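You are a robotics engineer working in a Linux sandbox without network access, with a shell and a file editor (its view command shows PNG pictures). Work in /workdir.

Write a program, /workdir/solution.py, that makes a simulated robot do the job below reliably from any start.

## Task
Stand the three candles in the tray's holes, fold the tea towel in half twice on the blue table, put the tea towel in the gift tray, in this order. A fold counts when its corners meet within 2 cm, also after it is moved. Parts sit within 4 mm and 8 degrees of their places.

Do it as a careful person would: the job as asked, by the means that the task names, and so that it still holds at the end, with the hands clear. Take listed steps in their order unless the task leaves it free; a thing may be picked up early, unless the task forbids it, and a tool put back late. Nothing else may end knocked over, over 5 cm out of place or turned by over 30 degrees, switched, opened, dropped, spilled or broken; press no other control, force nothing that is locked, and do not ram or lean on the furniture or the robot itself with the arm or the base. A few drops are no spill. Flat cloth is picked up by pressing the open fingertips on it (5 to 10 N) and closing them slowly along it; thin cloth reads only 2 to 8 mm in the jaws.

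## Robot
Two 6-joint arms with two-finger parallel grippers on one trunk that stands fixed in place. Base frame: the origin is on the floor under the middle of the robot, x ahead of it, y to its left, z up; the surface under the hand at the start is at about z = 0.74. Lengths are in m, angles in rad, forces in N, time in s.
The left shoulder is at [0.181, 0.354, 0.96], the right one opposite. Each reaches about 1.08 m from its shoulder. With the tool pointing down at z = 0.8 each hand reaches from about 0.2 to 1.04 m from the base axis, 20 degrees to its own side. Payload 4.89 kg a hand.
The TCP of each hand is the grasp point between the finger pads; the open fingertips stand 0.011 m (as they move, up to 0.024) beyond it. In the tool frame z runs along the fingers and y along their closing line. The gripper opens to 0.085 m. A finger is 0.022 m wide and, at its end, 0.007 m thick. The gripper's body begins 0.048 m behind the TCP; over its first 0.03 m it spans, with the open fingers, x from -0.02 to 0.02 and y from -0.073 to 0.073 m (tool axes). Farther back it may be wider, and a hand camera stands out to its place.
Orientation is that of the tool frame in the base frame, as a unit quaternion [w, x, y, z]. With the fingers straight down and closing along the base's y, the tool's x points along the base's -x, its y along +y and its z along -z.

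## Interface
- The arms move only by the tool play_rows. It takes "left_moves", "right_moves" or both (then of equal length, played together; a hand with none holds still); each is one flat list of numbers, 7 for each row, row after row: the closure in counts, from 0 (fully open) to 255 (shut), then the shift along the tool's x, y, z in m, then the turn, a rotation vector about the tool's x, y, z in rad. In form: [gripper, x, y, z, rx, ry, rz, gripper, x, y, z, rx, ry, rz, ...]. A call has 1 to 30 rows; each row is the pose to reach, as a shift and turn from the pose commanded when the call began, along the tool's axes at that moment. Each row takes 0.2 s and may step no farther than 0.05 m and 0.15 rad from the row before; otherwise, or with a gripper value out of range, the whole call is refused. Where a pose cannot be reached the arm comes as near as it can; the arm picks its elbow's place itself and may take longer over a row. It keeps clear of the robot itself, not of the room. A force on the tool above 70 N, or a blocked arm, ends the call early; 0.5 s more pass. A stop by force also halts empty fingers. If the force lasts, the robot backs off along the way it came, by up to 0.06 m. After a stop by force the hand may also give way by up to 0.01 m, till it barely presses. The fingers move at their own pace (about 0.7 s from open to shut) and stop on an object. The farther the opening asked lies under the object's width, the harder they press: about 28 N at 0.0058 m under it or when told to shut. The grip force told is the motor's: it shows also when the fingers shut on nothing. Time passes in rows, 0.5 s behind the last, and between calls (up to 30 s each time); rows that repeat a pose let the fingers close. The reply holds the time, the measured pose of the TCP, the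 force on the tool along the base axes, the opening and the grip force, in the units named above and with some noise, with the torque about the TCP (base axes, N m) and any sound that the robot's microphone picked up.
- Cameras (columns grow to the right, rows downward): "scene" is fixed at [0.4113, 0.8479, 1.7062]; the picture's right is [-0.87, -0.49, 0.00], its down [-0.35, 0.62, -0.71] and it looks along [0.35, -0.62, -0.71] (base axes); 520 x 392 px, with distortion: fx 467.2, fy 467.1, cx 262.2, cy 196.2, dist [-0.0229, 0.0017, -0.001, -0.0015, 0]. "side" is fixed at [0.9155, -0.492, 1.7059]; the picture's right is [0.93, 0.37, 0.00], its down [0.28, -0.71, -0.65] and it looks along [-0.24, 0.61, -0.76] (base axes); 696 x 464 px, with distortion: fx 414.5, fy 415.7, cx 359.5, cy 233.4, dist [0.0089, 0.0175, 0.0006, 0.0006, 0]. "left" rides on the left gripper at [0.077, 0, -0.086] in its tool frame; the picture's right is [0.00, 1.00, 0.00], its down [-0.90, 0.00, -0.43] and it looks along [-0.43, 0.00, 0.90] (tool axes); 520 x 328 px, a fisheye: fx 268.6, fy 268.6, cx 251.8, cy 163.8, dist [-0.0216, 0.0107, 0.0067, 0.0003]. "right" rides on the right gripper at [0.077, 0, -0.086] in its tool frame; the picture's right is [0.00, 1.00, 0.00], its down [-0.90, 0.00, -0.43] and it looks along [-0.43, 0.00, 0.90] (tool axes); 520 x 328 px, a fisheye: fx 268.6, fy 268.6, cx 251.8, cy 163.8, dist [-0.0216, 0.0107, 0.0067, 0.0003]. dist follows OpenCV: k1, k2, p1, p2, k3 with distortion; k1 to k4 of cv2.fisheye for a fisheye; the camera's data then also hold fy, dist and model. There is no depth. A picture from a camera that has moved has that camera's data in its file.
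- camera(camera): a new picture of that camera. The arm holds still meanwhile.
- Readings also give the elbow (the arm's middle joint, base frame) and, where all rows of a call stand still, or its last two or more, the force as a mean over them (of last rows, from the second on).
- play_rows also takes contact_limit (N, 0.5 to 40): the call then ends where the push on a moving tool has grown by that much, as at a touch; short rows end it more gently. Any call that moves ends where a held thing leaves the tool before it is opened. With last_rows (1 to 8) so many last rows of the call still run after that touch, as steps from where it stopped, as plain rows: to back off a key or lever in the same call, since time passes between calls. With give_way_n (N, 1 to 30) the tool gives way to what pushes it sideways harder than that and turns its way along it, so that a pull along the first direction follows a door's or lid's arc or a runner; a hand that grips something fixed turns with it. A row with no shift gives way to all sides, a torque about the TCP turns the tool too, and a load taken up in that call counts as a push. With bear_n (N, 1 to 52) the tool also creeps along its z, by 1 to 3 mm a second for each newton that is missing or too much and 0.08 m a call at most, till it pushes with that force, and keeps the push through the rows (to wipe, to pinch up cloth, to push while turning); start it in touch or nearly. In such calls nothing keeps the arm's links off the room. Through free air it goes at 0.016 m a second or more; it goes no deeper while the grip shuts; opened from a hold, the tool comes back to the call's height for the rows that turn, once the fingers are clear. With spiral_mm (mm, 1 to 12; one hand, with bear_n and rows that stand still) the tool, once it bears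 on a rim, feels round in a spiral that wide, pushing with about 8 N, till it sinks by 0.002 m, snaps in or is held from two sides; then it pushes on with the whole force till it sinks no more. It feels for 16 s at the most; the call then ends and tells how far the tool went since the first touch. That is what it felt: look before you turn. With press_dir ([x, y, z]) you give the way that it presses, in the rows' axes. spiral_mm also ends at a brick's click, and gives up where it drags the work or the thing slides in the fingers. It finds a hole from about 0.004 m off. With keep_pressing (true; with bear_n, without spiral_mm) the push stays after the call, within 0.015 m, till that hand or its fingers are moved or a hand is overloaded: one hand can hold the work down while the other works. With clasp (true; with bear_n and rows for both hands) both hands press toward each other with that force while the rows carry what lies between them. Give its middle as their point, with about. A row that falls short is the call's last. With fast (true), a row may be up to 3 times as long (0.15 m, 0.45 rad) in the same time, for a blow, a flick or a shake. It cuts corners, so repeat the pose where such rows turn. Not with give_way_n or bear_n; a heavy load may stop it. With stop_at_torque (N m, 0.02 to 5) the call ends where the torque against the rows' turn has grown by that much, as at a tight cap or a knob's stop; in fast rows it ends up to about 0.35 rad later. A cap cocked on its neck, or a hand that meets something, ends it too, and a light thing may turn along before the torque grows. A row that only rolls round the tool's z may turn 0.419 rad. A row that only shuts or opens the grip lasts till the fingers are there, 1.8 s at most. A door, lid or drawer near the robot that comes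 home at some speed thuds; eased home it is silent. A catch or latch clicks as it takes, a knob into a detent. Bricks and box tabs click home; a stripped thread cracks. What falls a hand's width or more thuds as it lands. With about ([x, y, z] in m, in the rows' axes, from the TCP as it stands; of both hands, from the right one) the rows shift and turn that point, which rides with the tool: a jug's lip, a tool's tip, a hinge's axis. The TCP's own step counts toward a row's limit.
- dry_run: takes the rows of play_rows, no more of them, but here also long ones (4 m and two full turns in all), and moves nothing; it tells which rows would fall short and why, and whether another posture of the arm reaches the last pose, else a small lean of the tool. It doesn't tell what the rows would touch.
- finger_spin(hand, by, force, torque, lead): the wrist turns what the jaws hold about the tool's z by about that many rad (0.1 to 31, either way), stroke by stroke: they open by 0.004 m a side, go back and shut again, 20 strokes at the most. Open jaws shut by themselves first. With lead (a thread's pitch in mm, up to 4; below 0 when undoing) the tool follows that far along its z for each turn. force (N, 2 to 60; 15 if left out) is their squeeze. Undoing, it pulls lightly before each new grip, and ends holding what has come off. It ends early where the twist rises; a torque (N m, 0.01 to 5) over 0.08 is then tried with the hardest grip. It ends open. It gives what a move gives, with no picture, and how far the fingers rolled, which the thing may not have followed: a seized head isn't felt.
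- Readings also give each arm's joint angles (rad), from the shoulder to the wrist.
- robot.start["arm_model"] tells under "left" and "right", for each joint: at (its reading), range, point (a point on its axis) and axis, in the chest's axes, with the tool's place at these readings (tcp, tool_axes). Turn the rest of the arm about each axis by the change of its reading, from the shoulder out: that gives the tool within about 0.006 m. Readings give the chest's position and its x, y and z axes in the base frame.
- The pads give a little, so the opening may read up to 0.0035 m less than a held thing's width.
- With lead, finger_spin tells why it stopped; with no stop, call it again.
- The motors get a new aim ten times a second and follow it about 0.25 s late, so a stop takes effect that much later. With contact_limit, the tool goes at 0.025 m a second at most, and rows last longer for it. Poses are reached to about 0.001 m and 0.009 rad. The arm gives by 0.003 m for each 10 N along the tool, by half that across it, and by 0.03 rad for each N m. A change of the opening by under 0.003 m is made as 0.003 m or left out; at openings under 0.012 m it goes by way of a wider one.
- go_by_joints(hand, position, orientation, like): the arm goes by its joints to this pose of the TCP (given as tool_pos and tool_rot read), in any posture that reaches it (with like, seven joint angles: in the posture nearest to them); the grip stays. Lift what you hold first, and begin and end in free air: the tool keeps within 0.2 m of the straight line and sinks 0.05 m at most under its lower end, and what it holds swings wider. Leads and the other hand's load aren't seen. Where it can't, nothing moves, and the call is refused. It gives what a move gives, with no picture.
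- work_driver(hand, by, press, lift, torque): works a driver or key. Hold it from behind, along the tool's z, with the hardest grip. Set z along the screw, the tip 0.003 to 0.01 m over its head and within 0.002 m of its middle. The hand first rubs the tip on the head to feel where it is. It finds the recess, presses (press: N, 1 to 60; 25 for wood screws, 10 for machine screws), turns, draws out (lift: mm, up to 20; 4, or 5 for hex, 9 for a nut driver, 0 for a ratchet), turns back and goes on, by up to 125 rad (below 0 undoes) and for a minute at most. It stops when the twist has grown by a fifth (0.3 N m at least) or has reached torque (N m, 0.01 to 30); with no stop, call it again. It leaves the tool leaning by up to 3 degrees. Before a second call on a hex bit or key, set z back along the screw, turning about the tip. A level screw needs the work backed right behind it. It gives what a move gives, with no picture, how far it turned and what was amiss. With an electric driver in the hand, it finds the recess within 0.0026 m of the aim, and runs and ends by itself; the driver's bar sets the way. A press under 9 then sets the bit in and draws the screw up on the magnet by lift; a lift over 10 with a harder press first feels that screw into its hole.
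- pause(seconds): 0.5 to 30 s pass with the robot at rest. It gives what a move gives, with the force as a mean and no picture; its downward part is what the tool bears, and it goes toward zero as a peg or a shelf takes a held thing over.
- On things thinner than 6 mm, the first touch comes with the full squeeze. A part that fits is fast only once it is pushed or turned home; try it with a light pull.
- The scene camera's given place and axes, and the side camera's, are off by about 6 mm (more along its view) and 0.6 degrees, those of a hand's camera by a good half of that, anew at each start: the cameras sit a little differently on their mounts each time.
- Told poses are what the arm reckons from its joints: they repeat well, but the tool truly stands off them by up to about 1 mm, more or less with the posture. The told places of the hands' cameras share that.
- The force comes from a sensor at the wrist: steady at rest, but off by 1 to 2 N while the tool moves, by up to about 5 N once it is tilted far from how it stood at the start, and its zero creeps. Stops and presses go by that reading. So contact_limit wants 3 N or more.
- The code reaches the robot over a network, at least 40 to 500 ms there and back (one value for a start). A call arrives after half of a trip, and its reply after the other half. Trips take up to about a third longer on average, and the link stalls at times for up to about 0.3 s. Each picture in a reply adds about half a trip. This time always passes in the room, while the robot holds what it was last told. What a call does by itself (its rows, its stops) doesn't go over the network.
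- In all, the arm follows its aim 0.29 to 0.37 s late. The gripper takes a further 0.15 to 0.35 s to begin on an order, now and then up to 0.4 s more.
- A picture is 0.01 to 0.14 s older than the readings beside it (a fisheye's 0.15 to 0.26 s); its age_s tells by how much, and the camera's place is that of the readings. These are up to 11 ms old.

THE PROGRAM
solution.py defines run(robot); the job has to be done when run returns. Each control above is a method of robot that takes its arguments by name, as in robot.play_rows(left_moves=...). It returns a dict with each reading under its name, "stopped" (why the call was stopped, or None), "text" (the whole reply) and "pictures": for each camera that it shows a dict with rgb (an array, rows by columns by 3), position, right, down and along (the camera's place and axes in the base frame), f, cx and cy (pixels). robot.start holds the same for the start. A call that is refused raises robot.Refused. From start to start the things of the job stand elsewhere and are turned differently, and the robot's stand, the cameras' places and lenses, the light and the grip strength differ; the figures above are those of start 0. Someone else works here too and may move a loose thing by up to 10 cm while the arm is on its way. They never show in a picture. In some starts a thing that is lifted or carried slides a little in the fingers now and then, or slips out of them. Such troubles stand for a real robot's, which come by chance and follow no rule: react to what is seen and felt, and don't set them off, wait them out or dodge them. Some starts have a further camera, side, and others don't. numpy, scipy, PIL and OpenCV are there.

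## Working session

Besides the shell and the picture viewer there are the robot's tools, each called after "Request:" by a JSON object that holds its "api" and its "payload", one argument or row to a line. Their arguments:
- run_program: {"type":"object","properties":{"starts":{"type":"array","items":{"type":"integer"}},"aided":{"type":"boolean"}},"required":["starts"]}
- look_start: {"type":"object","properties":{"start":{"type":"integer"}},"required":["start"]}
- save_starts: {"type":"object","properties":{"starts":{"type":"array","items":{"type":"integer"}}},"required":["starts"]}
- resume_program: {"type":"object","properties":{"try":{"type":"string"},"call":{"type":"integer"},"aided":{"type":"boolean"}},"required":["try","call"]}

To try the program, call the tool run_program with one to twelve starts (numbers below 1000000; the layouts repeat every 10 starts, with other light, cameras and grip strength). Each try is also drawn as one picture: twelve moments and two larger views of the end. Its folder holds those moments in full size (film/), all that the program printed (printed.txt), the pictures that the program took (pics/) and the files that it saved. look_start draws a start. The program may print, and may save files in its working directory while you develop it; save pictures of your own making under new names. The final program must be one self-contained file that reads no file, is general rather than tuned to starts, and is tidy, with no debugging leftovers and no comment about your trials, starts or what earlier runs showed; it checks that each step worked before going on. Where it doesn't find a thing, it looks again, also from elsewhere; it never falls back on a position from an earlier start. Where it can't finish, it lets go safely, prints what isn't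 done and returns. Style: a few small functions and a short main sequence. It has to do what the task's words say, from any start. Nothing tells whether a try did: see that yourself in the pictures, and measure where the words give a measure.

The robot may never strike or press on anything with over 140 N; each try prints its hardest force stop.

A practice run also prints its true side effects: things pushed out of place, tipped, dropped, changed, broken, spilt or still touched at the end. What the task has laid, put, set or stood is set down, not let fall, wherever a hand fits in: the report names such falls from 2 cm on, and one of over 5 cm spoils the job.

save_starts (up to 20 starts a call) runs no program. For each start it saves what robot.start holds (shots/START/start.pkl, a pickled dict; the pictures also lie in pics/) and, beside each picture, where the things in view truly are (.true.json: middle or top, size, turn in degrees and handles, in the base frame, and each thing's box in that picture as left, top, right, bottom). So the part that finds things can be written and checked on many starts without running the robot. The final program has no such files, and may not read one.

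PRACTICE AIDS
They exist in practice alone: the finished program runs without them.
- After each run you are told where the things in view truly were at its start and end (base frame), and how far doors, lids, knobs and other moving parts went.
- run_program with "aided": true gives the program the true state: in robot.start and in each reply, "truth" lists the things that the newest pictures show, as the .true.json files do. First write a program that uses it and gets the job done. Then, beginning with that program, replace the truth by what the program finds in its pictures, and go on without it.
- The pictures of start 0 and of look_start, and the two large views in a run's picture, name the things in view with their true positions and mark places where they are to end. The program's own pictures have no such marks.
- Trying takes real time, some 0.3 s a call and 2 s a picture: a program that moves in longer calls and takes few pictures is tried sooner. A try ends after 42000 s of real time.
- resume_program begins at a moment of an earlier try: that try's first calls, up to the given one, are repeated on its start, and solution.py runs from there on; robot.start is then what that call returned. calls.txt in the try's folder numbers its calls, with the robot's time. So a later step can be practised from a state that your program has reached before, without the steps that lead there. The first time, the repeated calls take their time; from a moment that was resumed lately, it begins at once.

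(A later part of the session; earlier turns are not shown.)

```bash
cd /workdir; cat src/scene.py src/candles.py
```

```text
CANDLE_RADIUS, CANDLE_HEIGHT = 0.022, 0.071
TRAY_FLOOR, INSERT_TOP, TRAY_RIM = TABLE_Z + 0.005, TABLE_Z + 0.025, TABLE_Z + 0.04
HOLE_RADIUS, HOLE_PITCH = 0.023, 0.074


class Frame:
    """Plane coordinates: v runs along `deep`, and u to the left of it."""

    def __init__(self, origin, deep):
        self.origin, self.deep, self.left = np.array(origin, float), unit(deep), across(unit(deep))
        self.yaw = heading(deep)

    def at(self, u, v):
        return self.origin + np.multiply.outer(u, self.left) + np.multiply.outer(v, self.deep)

    def uv(self, xy):
        return (np.asarray(xy)[..., :2] - self.origin) @ np.array([self.left, self.deep]).T

    def grid(self, u_range, v_range, step):
        return self.at(*np.meshgrid(np.arange(*u_range, step), np.arange(*v_range, step)))


def disc(radius):
    """A round kernel with this radius in pixels."""
    size = 2 * int(round(radius)) + 1
    return cv2.getStructuringElement(cv2.MORPH_ELLIPSE, (size, size))


def opened(mask, radius):
    return cv2.morphologyEx(mask.astype(np.uint8), cv2.MORPH_OPEN, disc(radius)) > 0


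def closed(mask, radius):
    return cv2.morphologyEx(mask.astype(np.uint8), cv2.MORPH_CLOSE, disc(radius)) > 0


def largest(mask):
    labels, count = ndimage.label(mask)
    return labels == 1 + np.bincount(labels.ravel(), minlength=2)[1:].argmax()


def bounding_box(points):
    """Middle, direction of the long side, length and width of the smallest rectangle round these points."""
    corners = cv2.boxPoints(cv2.minAreaRect(np.float32(points))).astype(float)
    short, long = sorted((corners[1] - corners[0], corners[2] - corners[1]), key=np.linalg.norm)
    return corners.mean(axis=0), unit(long + 1e-9), np.linalg.norm(long), np.linalg.norm(short)


def table_points(views):
    """The places in the table's plane that show the blue top."""
    grid = Frame((0, 0), (1, 0)).grid((-1.6, 1.6), (-0.6, 1.6), 0.005)
    blue = np.max([view.sample(view.blue(), at_height(grid, TABLE_Z)) for view in views], axis=0)
    return grid[largest(opened(blue > 0.5, 3))]


def find_table(views):
    """A frame at the middle of the table's near edge, or None."""
    points = table_points(views)
    if len(points) < 8000:
        return None
    middle, lengthwise, length, depth = bounding_box(points)
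    deep = across(lengthwise) * np.sign(across(lengthwise) @ middle)
    table = Frame(middle - deep * depth / 2, deep)
    table.length, table.depth = length, depth
    return table


def table_grid(table, step, margin=0.0):
    return table.grid((-table.length / 2 + margin, table.length / 2 - margin), (margin, table.depth - margin), step)


def find_tray(view, table):
    """A frame at the middle hole of the insert, with the open part of the tray towards -v; or None."""
    grid = table_grid(table, 0.002)
    pink = opened(view.sample(view.pink(), at_height(grid, INSERT_TOP)) > 0.6, 2)
    insert = largest(closed(pink, 8)) & pink
    if insert.sum() < 1200:
        return None
    middle, row, length, width = bounding_box(grid[insert])
    if not (0.2 < length < 0.26 and 0.055 < width < 0.13):
        return None
    sides = [Frame(middle, sign * across(row)) for sign in (1, -1)]
    wood = view.excess("g", "b")
    return max(sides, key=lambda tray: view.sample(wood, at_height(tray.grid((-0.08, 0.08), (-0.12, -0.07), 0.01),
                                                                   TRAY_FLOOR)).mean())


def in_tray(tray, xy, margin=0.0):
    u, v = np.moveaxis(tray.uv(xy), -1, 0)
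    return (np.abs(u) < 0.118 + margin) & (v < 0.046 + margin) & (v > -0.334 - margin)


def on_tray_floor(tray, xy, margin=0.0):
    u, v = np.moveaxis(tray.uv(xy), -1, 0)
    return (np.abs(u) < 0.11 - margin) & (v < -0.046 - margin) & (v > margin - 0.328)


def tray_in_place(view, tray):
    """Whether the insert's front edge shows where it was, from end to end."""
    def pinkness(v, outside):
        return view.sample(view.pink(), at_height(tray.at(np.linspace(-0.102, 0.102, 30), v), INSERT_TOP), outside)

    view.dev = np.sort(pinkness(-0.031, 1))[1], np.sort(pinkness(-0.06, 0))[-2]  # dev
    return np.sum(pinkness(-0.031, 1) < 0.4) < 2 and np.sum(pinkness(-0.06, 0) > 0.6) < 2


def lid_surround(view):
    """An image that is low on the candles' gold lids and high on the table."""
    return -np.clip(view.excess("r", "b"), -0.15, 0.15) / 0.3


def is_lid(view, middle, z):
    """Whether an even gold disc shows here."""
    lid = at_height(middle + np.vstack([circle(0.006), circle(0.012), circle(0.017)]), z)
    red, yellow = (view.sample(view.excess(*pair), lid) for pair in ("rg", "gb"))
    return np.mean((np.abs(red - 0.055) < 0.07) & (yellow > 0) & (yellow < 0.42)) > 0.85 and np.mean(yellow > 0.07) > 0.3


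def find_candles(view, table, tray):
    """The candles that stand on the table, clearest first."""
    step, top = 0.002, TABLE_Z + CANDLE_HEIGHT
    grid = table.grid((-table.length / 2, table.length / 2), (-0.02, table.depth - 0.12), step)
    surround, blue = lid_surround(view), view.blue()
    radii = np.hypot(*np.mgrid[-14:15, -14:15]) * step
    inner, outer = (np.abs(radii - CANDLE_RADIUS - d) < 0.0015 for d in (-0.003, 0.003))
    rim = cv2.filter2D(view.sample(surround, at_height(grid, top)), -1, outer / outer.sum() - inner / inner.sum())
    peaks = (rim == ndimage.maximum_filter(rim, 31)) & (rim > 0.3) & ~in_tray(tray, grid, 0.01)
    candles = []
    for spot in grid[peaks][np.argsort(-rim[peaks])]:
        middle, _ = fit_disc(view, surround, spot, CANDLE_RADIUS - 0.001, top, 0.004)
        beside = view.sample(blue, at_height(middle + circle(0.031), top)) > 0.5
        if is_lid(view, middle, top) and (beside & np.roll(beside, len(beside) // 2)).mean() > 0.06:
            candles.append(middle)
    return candles


def find_fallen(view, table, tray):
    """The likeliest candle that lies on its side: how like one it is, its middle and the way to its foot; or None."""
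    grid = table_grid(table, 0.003, 0.012)
    amber, blue = view.amber() * view.clear, view.blue()
    glass = opened(view.sample(amber, at_height(grid, TABLE_Z + 1.6 * CANDLE_RADIUS)) > 0.5, 1)
    pale = np.clip(1 - np.abs(view.excess("r", "b")) / 0.2, 0, 1) * (1 - blue) * view.clear
    labels, count = ndimage.label(glass)
    fits = []
    for index in np.argsort(-np.bincount(labels.ravel())[1:])[:4] + 1:
        spot = grid[labels == index].mean(axis=0)
        z = (TRAY_FLOOR if in_tray(tray, spot) else TABLE_Z) + CANDLE_RADIUS

        def likeness(shifts):
            """shifts: x, y and a hundredth of the foot's direction."""
            foot = towards(100 * shifts[:, 2] + turn).T[:, None]
            middle = (spot + shifts[:, :2])[:, None] + offset * foot

            def band(image, lengthwise, sideways, lift):
                a, b = (np.ravel(values)[:, None] for values in np.meshgrid(lengthwise, sideways))
                points = at_height(middle + a * foot + b * foot[..., ::-1] * [-1, 1], z + lift)
                return view.sample(image, points).mean(axis=1)

            top, whole = ([-0.012, -0.004, 0.004, 0.012], 0.018), np.linspace(-0.028, 0.028, 6)
            return (band(amber, [0.019, 0.025, 0.031], *top) + band(pale, [-0.008, 0, 0.008], *top)
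                    + 0.5 * (band(amber, [-0.021], *top) - band(amber, [-0.032], *top))
                    + band(blue, whole, [-0.026, 0.026], 0) - band(blue, whole, [-0.018, 0.018], 0)
                    + 0.5 * (band(blue, [-0.04, 0.04], *top) - band(blue, [-0.032, 0.032], *top)))

        offset = -0.025
        for turn in np.arange(0, 2 * np.pi, 0.6):
            shift, score = best_shift(likeness, 3, 0.008, 7)
            foot = towards(100 * shift[2] + turn)
            fits.append((score, spot + shift[:2] + offset * foot, foot))
    return max(fits, key=lambda fit: fit[0], default=None)


def held_lid_height(view, pose):
    """How high the lid of the candle between the fingers is, from where its far rim shows."""
    heights = pose[2] + np.arange(-0.02, 0.03, 0.001)
    rim = pose[:2] + CANDLE_RADIUS * towards(pose[3])
    gold = view.sample(view.excess("g", "b"), np.column_stack([np.tile(rim, (len(heights), 1)), heights]))
    return heights[np.cumsum(np.sign(gold - 0.09)).argmax()]


CANDLE_GRIP = CANDLE_HEIGHT - 0.012  # the grasp point above the candle's foot
CLEAR_Z = TABLE_Z + 0.14  # empty fingers pass over everything at this height
FAR_AWAY = (9, 9)
VIEWPOINTS = [(0, 0), (0.12, 0.08), (-0.12, -0.08), (0.08, -0.1)]  # shifts of a survey: to the left, and outwards


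class Scene:
    """What is known of the table and the things on it."""

    def __init__(self, table, tray):
        self.table, self.tray = table, tray
        self.candles, self.seated, self.neighbours, self.clutter = [], [], [], np.zeros((0, 2))
        self.fixtures = None

    def room(self, points, ignoring):
        """How far these points are from the things on the table, but for the one at `ignoring`."""
        others = self.clutter[(np.linalg.norm(self.clutter - ignoring, axis=1) > 0.075)
                              & ~in_tray(self.tray, self.clutter, 0.04)]
        rims = [candle + circle(CANDLE_RADIUS) for candle in self.neighbours]
        return spatial.KDTree(np.vstack([others, *rims, *self.seated, FAR_AWAY])).query(points)[0]


def reach_pose(hand, xy, z, most=0.95, turn=0.0):
    """The pose at this point with the least tilt that the arm reaches; None if there is none."""
    for lean in np.arange(0, most + 0.01, 0.05):
        pose = pose_at((*xy, z), bearing(hand, xy) + turn, lean)
        if spare_reach(hand, pose) > (0.012 if lean < 0.62 else 0.003):
            return pose
    return None


def nearer_hand(xy):
    return min(HANDS, key=lambda hand: distance_to(hand, xy))


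def raised(pose, z):
    return np.array([*pose[:2], z, *pose[3:]])


def route(arms, hand, goal):
    """The way of an empty hand to a pose: up first, and down last."""
    here = arms.aim[hand]
    return [within_reach(hand, raised(pose, CLEAR_Z)) for pose in (here, goal) if pose[2] < CLEAR_Z - 0.01] + [goal]


def least_gap(poses, stages):
    """How near the arms come when the hands go from these poses through these stages."""
    gaps = []
    for stage in stages:
        ends = {**poses, **stage}
        gaps.append(arm_gap({hand: np.linspace(poses[hand], ends[hand], 12) for hand in HANDS}).min())
        poses = ends
    return min(gaps)


def go(arms, goals, opening=JAW_SPAN):
    """Takes the empty hands to their poses, or to rest; one after the other where they might meet."""
    poses = {**arms.rest, **goals}
    turns = [[{hand: poses[hand]} for hand in order] for order in itertools.permutations(HANDS)]
    plans = [[poses], *turns, *([{hand: arms.rest[hand] for hand in last}, first, last] for first, last in turns)]
    for stage in max(plans, key=lambda plan: min(least_gap(arms.aim, plan), 0.25)):
        for _ in range(3):
            arms.move({hand: route(arms, hand, pose) for hand, pose in stage.items()}, jaws=dict.fromkeys(goals, opening))
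            if all(np.linalg.norm(arms.pose(hand)[:3] - pose[:3]) < 0.025 for hand, pose in stage.items()):
                break
        else:
            arms.log("STUCK")  # dev
            raise Stuck


def look_at(arms, targets, distance, yaw=None, slant=0.3, offset=0.3):
    """A view of each hand's target from this near, or from as near as the arm gets."""
    def nearest_pose(hand):
        poses = (view_pose(hand, targets[hand], distance + more, yaw, slant, offset) for more in (0, 0.1, 0.2, 0.4))
        return next((pose for pose in poses if pose is not None), arms.rest[hand])

    go(arms, {hand: nearest_pose(hand) for hand in targets})
    return [arms.look(hand) for hand in targets]


def survey(arms, middle, yaw, attempt=0, distance=0.6):
    """One view of each half of the table; from other places with each attempt."""
    left, out = VIEWPOINTS[attempt % len(VIEWPOINTS)]
    frame = Frame(middle, towards(yaw))
    targets = {hand: at_height(frame.at(left + 0.27 * SIDE[hand], out), TABLE_Z) for hand in HANDS}
    return look_at(arms, targets, distance, yaw, 0.3, 0.2)


def note_things(scene, views):
    """Updates the standing candles and the covered places of the table from these views."""
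    scene.candles = []
    for view in views:
        for candle in find_candles(view, scene.table, scene.tray):
            if (np.linalg.norm(candle - view.position[:2]) < 0.65 and any(reach_pose(hand, candle, CLEAR_Z) is not None for hand in HANDS)
                    and all(np.linalg.norm(candle - known) > 0.035 for known in scene.candles)):
                scene.candles.append(candle)
    grid = table_grid(scene.table, 0.005, 0.015)
    blue = np.max([view.sample(view.blue(), at_height(grid, TABLE_Z)) for view in views], axis=0)
    scene.clutter = grid[opened(blue < 0.4, 2)]


def find_scene(arms):
    """Finds the table, the tray and the candles; None if they aren't to be seen."""
    start = [View(picture) for picture in arms.robot.start["pictures"].values()]
    middle = np.median(table_points(start), axis=0)
    for attempt in range(len(VIEWPOINTS)):
        views = survey(arms, middle - 0.12 * unit(middle), heading(middle), attempt)
        table = find_table(views)
        trays = [tray for view in views if table and (tray := find_tray(view, table))]
        if trays:
            arms.rest = {hand: rest_pose(hand, bearing(hand, table.at(SIDE[hand] * table.length / 2, 0))) for hand in HANDS}
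            scene = Scene(table, trays[-1])
            note_things(scene, views)
            back = scene.clutter[table.uv(scene.clutter)[:, 1] > table.depth - 0.15]
            scene.fixtures = spatial.KDTree(np.vstack([back, FAR_AWAY]))
            pickle.dump(dict(table=vars(scene.table), tray=vars(scene.tray), back=back), open("scene.pkl", "wb"))  # dev
            return scene
    return None


def free_spot(scene, candle, hands, reach, room, edge=0.08):
    """A place for this candle on the table, with room round it and within reach of these hands."""
    grid = table_grid(scene.table, 0.01, edge).reshape(-1, 2)
    grid = grid[~in_tray(scene.tray, grid, room)]
    far = np.max([distance_to(hand, grid) for hand in hands], axis=0)
    cost = (8 * np.maximum(far - reach, 0) + 10 * (far > reach + 0.115) + 0.5 * np.linalg.norm(grid - candle, axis=1)
            - 25 * np.minimum(scene.room(grid, candle), room))
    return grid[cost.argmin()]


def carry_way(scene, hand, start, end):
    """The way of a candle's foot from start to end: round what lies between or, failing that, over it."""
    ways = []
    for detour in np.arange(-0.24, 0.25, 0.03):
        share = np.linspace(0, 1, int((np.linalg.norm(end - start) + 2 * abs(detour)) / 0.035) + 2)[:, None]
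        way = start + share * (end - start) + detour * np.sin(np.pi * share) * across(unit(end - start))
        height = np.where(in_tray(scene.tray, way, 0.065), TRAY_RIM + 0.022, TABLE_Z + 0.022)
        height[1:-1][scene.room(way[1:-1], start) < 0.05] = TABLE_Z + 0.11
        height = np.maximum(height, ndimage.maximum_filter1d(height, 3) - 0.02)
        depth, far = scene.table.uv(way)[:, 1], distance_to(hand, way)
        astray = depth.min() < min(0.06, depth[0], depth[-1]) or far.max() > max(0.88, far[0], far[-1])
        ways.append((np.sum(height - TABLE_Z) + 9 * astray * abs(detour) / 0.03, np.column_stack([way, height])))
    return min(ways, key=lambda entry: entry[0])[1]


def holds_candle(arms, hand):
    return 0.036 < arms.width(hand) < 0.05


def sight_candle(arms, scene, hand, spot):
    """Looks closely for a standing candle near this spot and returns its exact place, or None."""
    for _ in range(3):
        view, = look_at(arms, {hand: at_height(spot, TABLE_Z + CANDLE_HEIGHT)}, 0.23)
        seen = [candle for candle in find_candles(view, scene.table, scene.tray) if np.linalg.norm(candle - spot) < 0.15]
        nearest, *scene.neighbours = sorted(seen, key=lambda candle: np.linalg.norm(candle - spot)) or [None]
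        if nearest is None or np.linalg.norm(nearest - spot) < 0.03:
            return nearest
        spot = nearest
    return None


def grip_turn(scene, hand, spot):
    """How far the hand is to turn from the arm's direction so that its fingers pass the candles nearby."""
    def room(turn):
        fingers = spot + np.outer([-0.04, 0.04], across(towards(bearing(hand, spot) + turn)))
        return spatial.distance.cdist(fingers, [*scene.neighbours, FAR_AWAY]).min()

    turns = [turn for turn in (0, 0.4, -0.4, 0.8, -0.8, 1.2, -1.2) if reach_pose(hand, spot, CLEAR_Z, turn=turn) is not None]
    return max(turns, key=lambda turn: min(room(turn), 0.044), default=0)


def grasp_candle(arms, hand, pose, opening=0.068):
    go(arms, {hand: raised(pose, pose[2] + 0.04)}, opening)
    if not arms.move({hand: [pose]}, contact_limit=5):
        arms.grip({hand: 0.03})
    arms.log(f"grasp {pose}", hand)  # dev
    return holds_candle(arms, hand)


def carry_candle(arms, scene, hand, start, end, floor):
    """Takes the candle at start and brings it over end. Returns whether the hand still holds it."""
    turn = grip_turn(scene, hand, start)
    poses = [reach_pose(hand, xy, z, turn=by) for xy, by in ((start, turn), (end, 0)) for z in (TABLE_Z + CANDLE_GRIP, CLEAR_Z)]
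    if any(pose is None for pose in poses):
        return False
    tilt = max(pose[4] for pose in poses)
    feet = [(*start, TABLE_Z), *carry_way(scene, hand, start, end), (*end, floor + 0.035)]
    turns = np.interp(range(len(feet)), [2, len(feet) - 0.99], [turn, 0])
    way = [pose_at((x, y, z + CANDLE_GRIP), bearing(hand, (x, y)) + by, tilt) for (x, y, z), by in zip(feet, turns)]
    if grasp_candle(arms, hand, way[0]):
        arms.move({hand: way[1:]})
    arms.log(f"carried to {end} top {max(f[2] for f in feet):.3f}", hand)  # dev
    return holds_candle(arms, hand)


def let_go(arms, hand):
    arms.grip({hand: max(0.056, arms.jaws[hand])})
    arms.move({hand: [raised(arms.aim[hand], max(CLEAR_Z, arms.aim[hand][2]))]})


def lower(arms, hand, z, force=6):
    """Lowers the hand towards this height till what it holds touches."""
    arms.move({hand: [raised(arms.aim[hand], z - 0.004)]}, contact_limit=force)
    arms.log("lowered " + arms.text()[:40], hand)  # dev


def seat_candle(arms, hand):
    """Lowers the held candle into the hole under it, feeling for the hole if it meets the rim. Returns whether it is in."""
    def seated():
        return (arms.pose(hand)[2] < TRAY_FLOOR + CANDLE_GRIP + 0.005
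                or held_lid_height(arms.look(hand), arms.pose(hand)) < TRAY_FLOOR + CANDLE_HEIGHT + 0.006)

    for force in (6, 12):
        lower(arms, hand, TRAY_FLOOR + CANDLE_GRIP, force)
        if seated():
            return True
    down = axes(arms.aim[hand]).T @ [0, 0, -1]
    arms.play({hand: [(arms.aim[hand], arms.jaws[hand])] * 2}, bear_n=8, spiral_mm=5, press_dir=list(map(float, down)))
    arms.log("spiral " + arms.text(), hand)  # dev
    return seated()


def put_back(arms, hand, spot):
    """Stands the held candle on the table again."""
    back = pose_at((*spot, TABLE_Z + CANDLE_GRIP + 0.035), bearing(hand, spot), arms.aim[hand][4])
    arms.move({hand: [within_reach(hand, raised(pose, CLEAR_Z + 0.04)) for pose in (arms.aim[hand], back)] + [back]})
    arms.log("PUT BACK")  # dev
    lower(arms, hand, TABLE_Z + CANDLE_GRIP)


def sight_holes(arms, scene):
    """Looks closely at the insert; returns the places of its empty holes, or None if it isn't seen."""
    for distance in (0.26, 0.26, 0.45, 0.26):
        view, = look_at(arms, {"right": at_height(scene.tray.origin, INSERT_TOP)}, distance, scene.tray.yaw, 0.2, 0.25)
        expected, tray = scene.tray.origin, find_tray(view, scene.table)
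        scene.tray = tray or scene.tray
        if tray and distance < 0.3 and np.linalg.norm(tray.origin - expected) < 0.04:
            shade = np.log(view.rgb[..., 0] + 10)
            fits = [fit_disc(view, shade, tray.at(k * HOLE_PITCH, 0.003), HOLE_RADIUS, INSERT_TOP) for k in (-1, 0, 1)]
            scene.seated = [tray.at(k * HOLE_PITCH, 0) for k, (_, clarity) in zip((-1, 0, 1), fits) if clarity <= 0.35]
            arms.log(f"holes {fits}")  # dev
            return [hole for hole, clarity in fits if clarity > 0.35]
    return None


def relay_candle(arms, scene, spot):
    """The left hand brings a candle to where the right one reaches it; returns that place, or None."""
    spot = sight_candle(arms, scene, "left", spot)
    if spot is None:
        return None
    relay = free_spot(scene, spot, HANDS, 0.9, 0.07)
    scene.clutter = scene.clutter[np.linalg.norm(scene.clutter - spot, axis=1) > 0.05]
    held = carry_candle(arms, scene, "left", spot, relay, TABLE_Z)
    if held:
        lower(arms, "left", TABLE_Z + CANDLE_GRIP)
    let_go(arms, "left")
    return relay if held else None


def fetch_candle(arms, scene, spot, hole):
    """Stands the candle near this spot in the hole. Returns whether all went as meant."""
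    if reach_pose("right", spot, CLEAR_Z, most=0.5) is None:
        spot = relay_candle(arms, scene, spot)
    if spot is None or (spot := sight_candle(arms, scene, "right", spot)) is None:
        return False
    held = carry_candle(arms, scene, "right", spot, hole, INSERT_TOP)
    scene.clutter = scene.clutter[np.linalg.norm(scene.clutter - spot, axis=1) > 0.05]
    seated = held and tray_in_place(arms.look("right"), scene.tray) and seat_candle(arms, "right")
    if not seated and holds_candle(arms, "right"):
        put_back(arms, "right", spot)
    let_go(arms, "right")
    return seated


def lying_grip(middle, foot, floor):
    """The grip across a lying candle that leans most towards its foot: that lean, the hand and the pose."""
    place = (*(middle - 0.015 * foot), floor + CANDLE_RADIUS + 0.01)
    for sign in (1, -1):
        for lean in np.arange(0.5, -0.61, -0.05):
            for hand in reversed(HANDS):
                pose = pose_at(place, near_bearing(hand, place, heading(sign * foot)), sign * lean)
                if min(spare_reach(hand, pose), spare_reach(hand, raised(pose, CLEAR_Z))) > 0.012:
                    return min(lean, sign), hand, pose
    return None


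def stand_up_candle(arms, scene, views):
    """Stands a fallen candle up again or, if no hand can lean enough for that, lays it where one can."""
    hints = [hint for view in views if (hint := find_fallen(view, scene.table, scene.tray))]
    if not hints:
        return
    middle = max(hints, key=lambda hint: hint[0])[1]
    floor = TRAY_FLOOR if in_tray(scene.tray, middle) else TABLE_Z
    view, = look_at(arms, {nearer_hand(middle): at_height(middle, floor)}, 0.3, slant=0.05, offset=0.2)
    fallen = find_fallen(view, scene.table, scene.tray)
    arms.log(f"fallen {fallen} {fallen and lying_grip(*fallen[1:], floor)}")  # dev
    if not fallen or fallen[0] < 2.2 or not (grip := lying_grip(*fallen[1:], floor)):
        return
    lean, hand, start = grip
    spot = free_spot(scene, middle, [hand], 0.78, 0.15, edge=0.18)
    yaw = bearing(hand, spot) + np.copysign(np.pi / 2, start[3] - bearing(hand, start))
    end = (pose_at((*spot, TABLE_Z + 0.052), yaw, lean - np.pi / 2) if lean > 0.19
           else pose_at((*spot, TABLE_Z + 0.032), yaw, start[4]))
    if grasp_candle(arms, hand, start, 0.058):
        arms.move({hand: [raised(start, CLEAR_Z), raised(end, CLEAR_Z + 0.02), raised(end, end[2] + 0.025)]})
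        lower(arms, hand, end[2] - 0.01)
    let_go(arms, hand)


def place_candle(arms, scene, holes, attempt):
    """One try at filling the first of these holes; it looks for the candles first if none are known."""
    if not scene.candles or not holes:
        views = survey(arms, scene.table.at(0.03, 0.22), scene.table.yaw, attempt)
        note_things(scene, views)
        arms.log(f"candles {scene.candles}")  # dev
        if not scene.candles or not holes:
            stand_up_candle(arms, scene, views)
            return
    scene.candles.sort(key=lambda candle: -distance_to("right", candle))
    if not fetch_candle(arms, scene, scene.candles.pop(), holes[0]):
        scene.candles = []


def place_candles(arms, scene):
    """Returns whether all three holes have their candles."""
    for attempt in range(16):
        with contextlib.suppress(Stuck):
            holes = sight_holes(arms, scene)
            if holes == []:
                return True
            place_candle(arms, scene, holes, attempt)
    return False
```

```bash
cd /workdir; ls runs | tail -40; cat t26.py t10.py t25.py dev.py; nproc; python3 -c "import mujoco" ; pip list 2>/dev/null | head -50
```

```text
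011_start61
011_start63
011_start64
011_start65
011_start66
011_start67
011_start68
011_start69
011_start70
011_start71
011_start72
011_start73
012_start1
013_start74
013_start75
013_start76
013_start77
013_start78
013_start79
013_start80
013_start81
013_start82
013_start83
013_start90
013_start91
014_start79
015_start76
016_start76
017_start100
017_start101
017_start102
017_start103
017_start104
017_start105
017_start106
017_start107
017_start108
017_start109
017_start110
017_start111
exec(open('dev2.py').read())
ims=[]; cols=6
for d in sys.argv[1:]:
    sc=load_scene(d); row=[]
    es=[e for e in views(d) if e['tag'] in('packet','tray')][:cols]
    for e in es:
        v=e['view']; c=Cloth(sc,[v]); m=c.points.mean(0) if len(c.points) else v.position[:2]
        f=Frame(m,sc.table.deep); g=at_height(f.grid((-0.13,0.13),(-0.15,0.16),0.001),TABLE_Z+0.005)
        im=np.ascontiguousarray(np.clip(v.sample(v.rgb,g),0,255).astype(np.uint8))
        gray=im.astype(float)
        t=[x for x in e['truth'] or [] if x['name']=='tea towel']
        txt=d[9:]
        if t:
            tc=np.array(t[0]['own_corners']); txt+=' %.0f'%(1000*np.linalg.norm(tc[:,None]-tc,axis=-1).max())
            for k,p in enumerate(tc):
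                u,w=f.uv(p); cv2.circle(im,(int((u+0.13)*1000),int((w+0.15)*1000)),4,[(255,0,0),(0,160,0),(0,0,255),(0,0,0)][k],1)
        row.append(label(im[::-1,::-1],txt))
    ims+=row+[row[0]*0]*(cols-len(row))
grid(ims,cols)
exec(open('dev2.py').read())
# usage: tagregex cols starts...
ims=[]; cols=int(sys.argv[2])
for d in sys.argv[3:]:
    row=[]
    for t,c,tc,sc in maps(d,sys.argv[1])[:cols]:
        im=np.ascontiguousarray(np.clip(c.rgb,0,255).astype(np.uint8))
        if tc is not None:
            for k,p in enumerate(tc):
                q=np.unravel_index(np.linalg.norm(c.grid-p[:2],axis=-1).argmin(),c.mask.shape); cv2.circle(im,(int(q[1]),int(q[0])),5,[(255,0,0),(0,160,0),(0,0,255),(0,0,0)][k],2)
        r,q=np.argwhere(c.mask).mean(axis=0).astype(int); im=np.pad(im,((200,200),(200,200),(0,0)))
        im=cv2.resize(im[r+200-115:r+200+105,q+200-165:q+200+165][::-1,::-1],None,fx=0.72,fy=0.72,interpolation=cv2.INTER_AREA)
        row.append(label(im,f"{d[9:]} {t} {c.share:.2f}"))
    ims+=row+[row[0]*0]*(cols-len(row))
grid(ims,cols)
exec(open('dev2.py').read())
ims=[]
def crop(c,tc,txt):
    im=np.ascontiguousarray(np.clip(c.rgb,0,255).astype(np.uint8))
    if tc is not None:
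        for k,p in enumerate(tc):
            q=np.unravel_index(np.linalg.norm(c.grid-p[:2],axis=-1).argmin(),c.mask.shape); cv2.circle(im,(int(q[1]),int(q[0])),4,[(255,0,0),(0,160,0),(0,0,255),(0,0,0)][k],1)
    r,q=np.argwhere(c.mask).mean(axis=0).astype(int); im=np.pad(im,((200,200),(200,200),(0,0)))
    return label(im[r+200-100:r+200+100,q+200-150:q+200+150][::-1,::-1],txt)
for d in sys.argv[1:]:
    M=maps(d,'flat|strip')
    for a,b in zip(M,M[1:]):
        if a[0]=='flat' and b[0]=='strip':
            tc=b[2]; ims+=[crop(a[1],a[2],d[:3]+' '+d[9:]),crop(b[1],b[2],f"{1000*np.linalg.norm(tc[0]-tc[3]):.0f} {1000*np.linalg.norm(tc[1]-tc[2]):.0f}")]
grid(ims,6)
import glob, json, pickle, os, sys
for f in ("core","view","scene"):
    exec(open(f"/workdir/src/{f}.py").read())
from PIL import Image
def grid(ims, cols, out="pics/m.png"):
    h=max(i.shape[0] for i in ims); w=max(i.shape[1] for i in ims)
    W=np.zeros((h*((len(ims)+cols-1)//cols), w*cols,3),np.uint8)
    for k,i in enumerate(ims):
        i=np.clip(i,0,255).astype(np.uint8)
        if i.ndim==2: i=np.dstack([i]*3)
        W[h*(k//cols):h*(k//cols)+i.shape[0], w*(k%cols):w*(k%cols)+i.shape[1]]=i
    Image.fromarray(W).save(out)
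def logs(pat):
    return {d.split('start')[-1]: pickle.load(open(d+'/log.pkl','rb')) for d in sorted(glob.glob(f'runs/{pat}'), key=lambda d:int(d.split('start')[-1].split('_')[0])) if os.path.exists(d+'/log.pkl')}
def views(d):
    out=[]
    with open(f'runs/{d}/views.pkl' if not d.startswith('runs') else d+'/views.pkl','rb') as f:
        while True:
            try: e=pickle.load(f)
            except EOFError: return out
            e['pic']['rgb']=cv2.imdecode(e['pic']['rgb'],1); e['view']=View(e['pic'],e['shift']); p=np.r_[e['poses'][e['hand']],0][:6]; e['view'].hide_fingers(p[:3],axes(p),e['widths'][e['hand']]); out.append(e)
def true_table(es):
    t=[x for e in es for x in (e['truth'] or []) if x['name']=='blue table'][0]; d=towards(np.radians(t['yaw']+90))
    T=Frame(np.array(t['top'][:2])-0.34*d,d); T.length=1.3; T.depth=.7; return T
def label(im,t):
    im=np.ascontiguousarray(np.clip(im,0,255).astype(np.uint8)); cv2.putText(im,str(t),(3,12),0,0.45,(0,0,0),3); cv2.putText(im,str(t),(3,12),0,0.45,(255,255,0),1); return im
2
```

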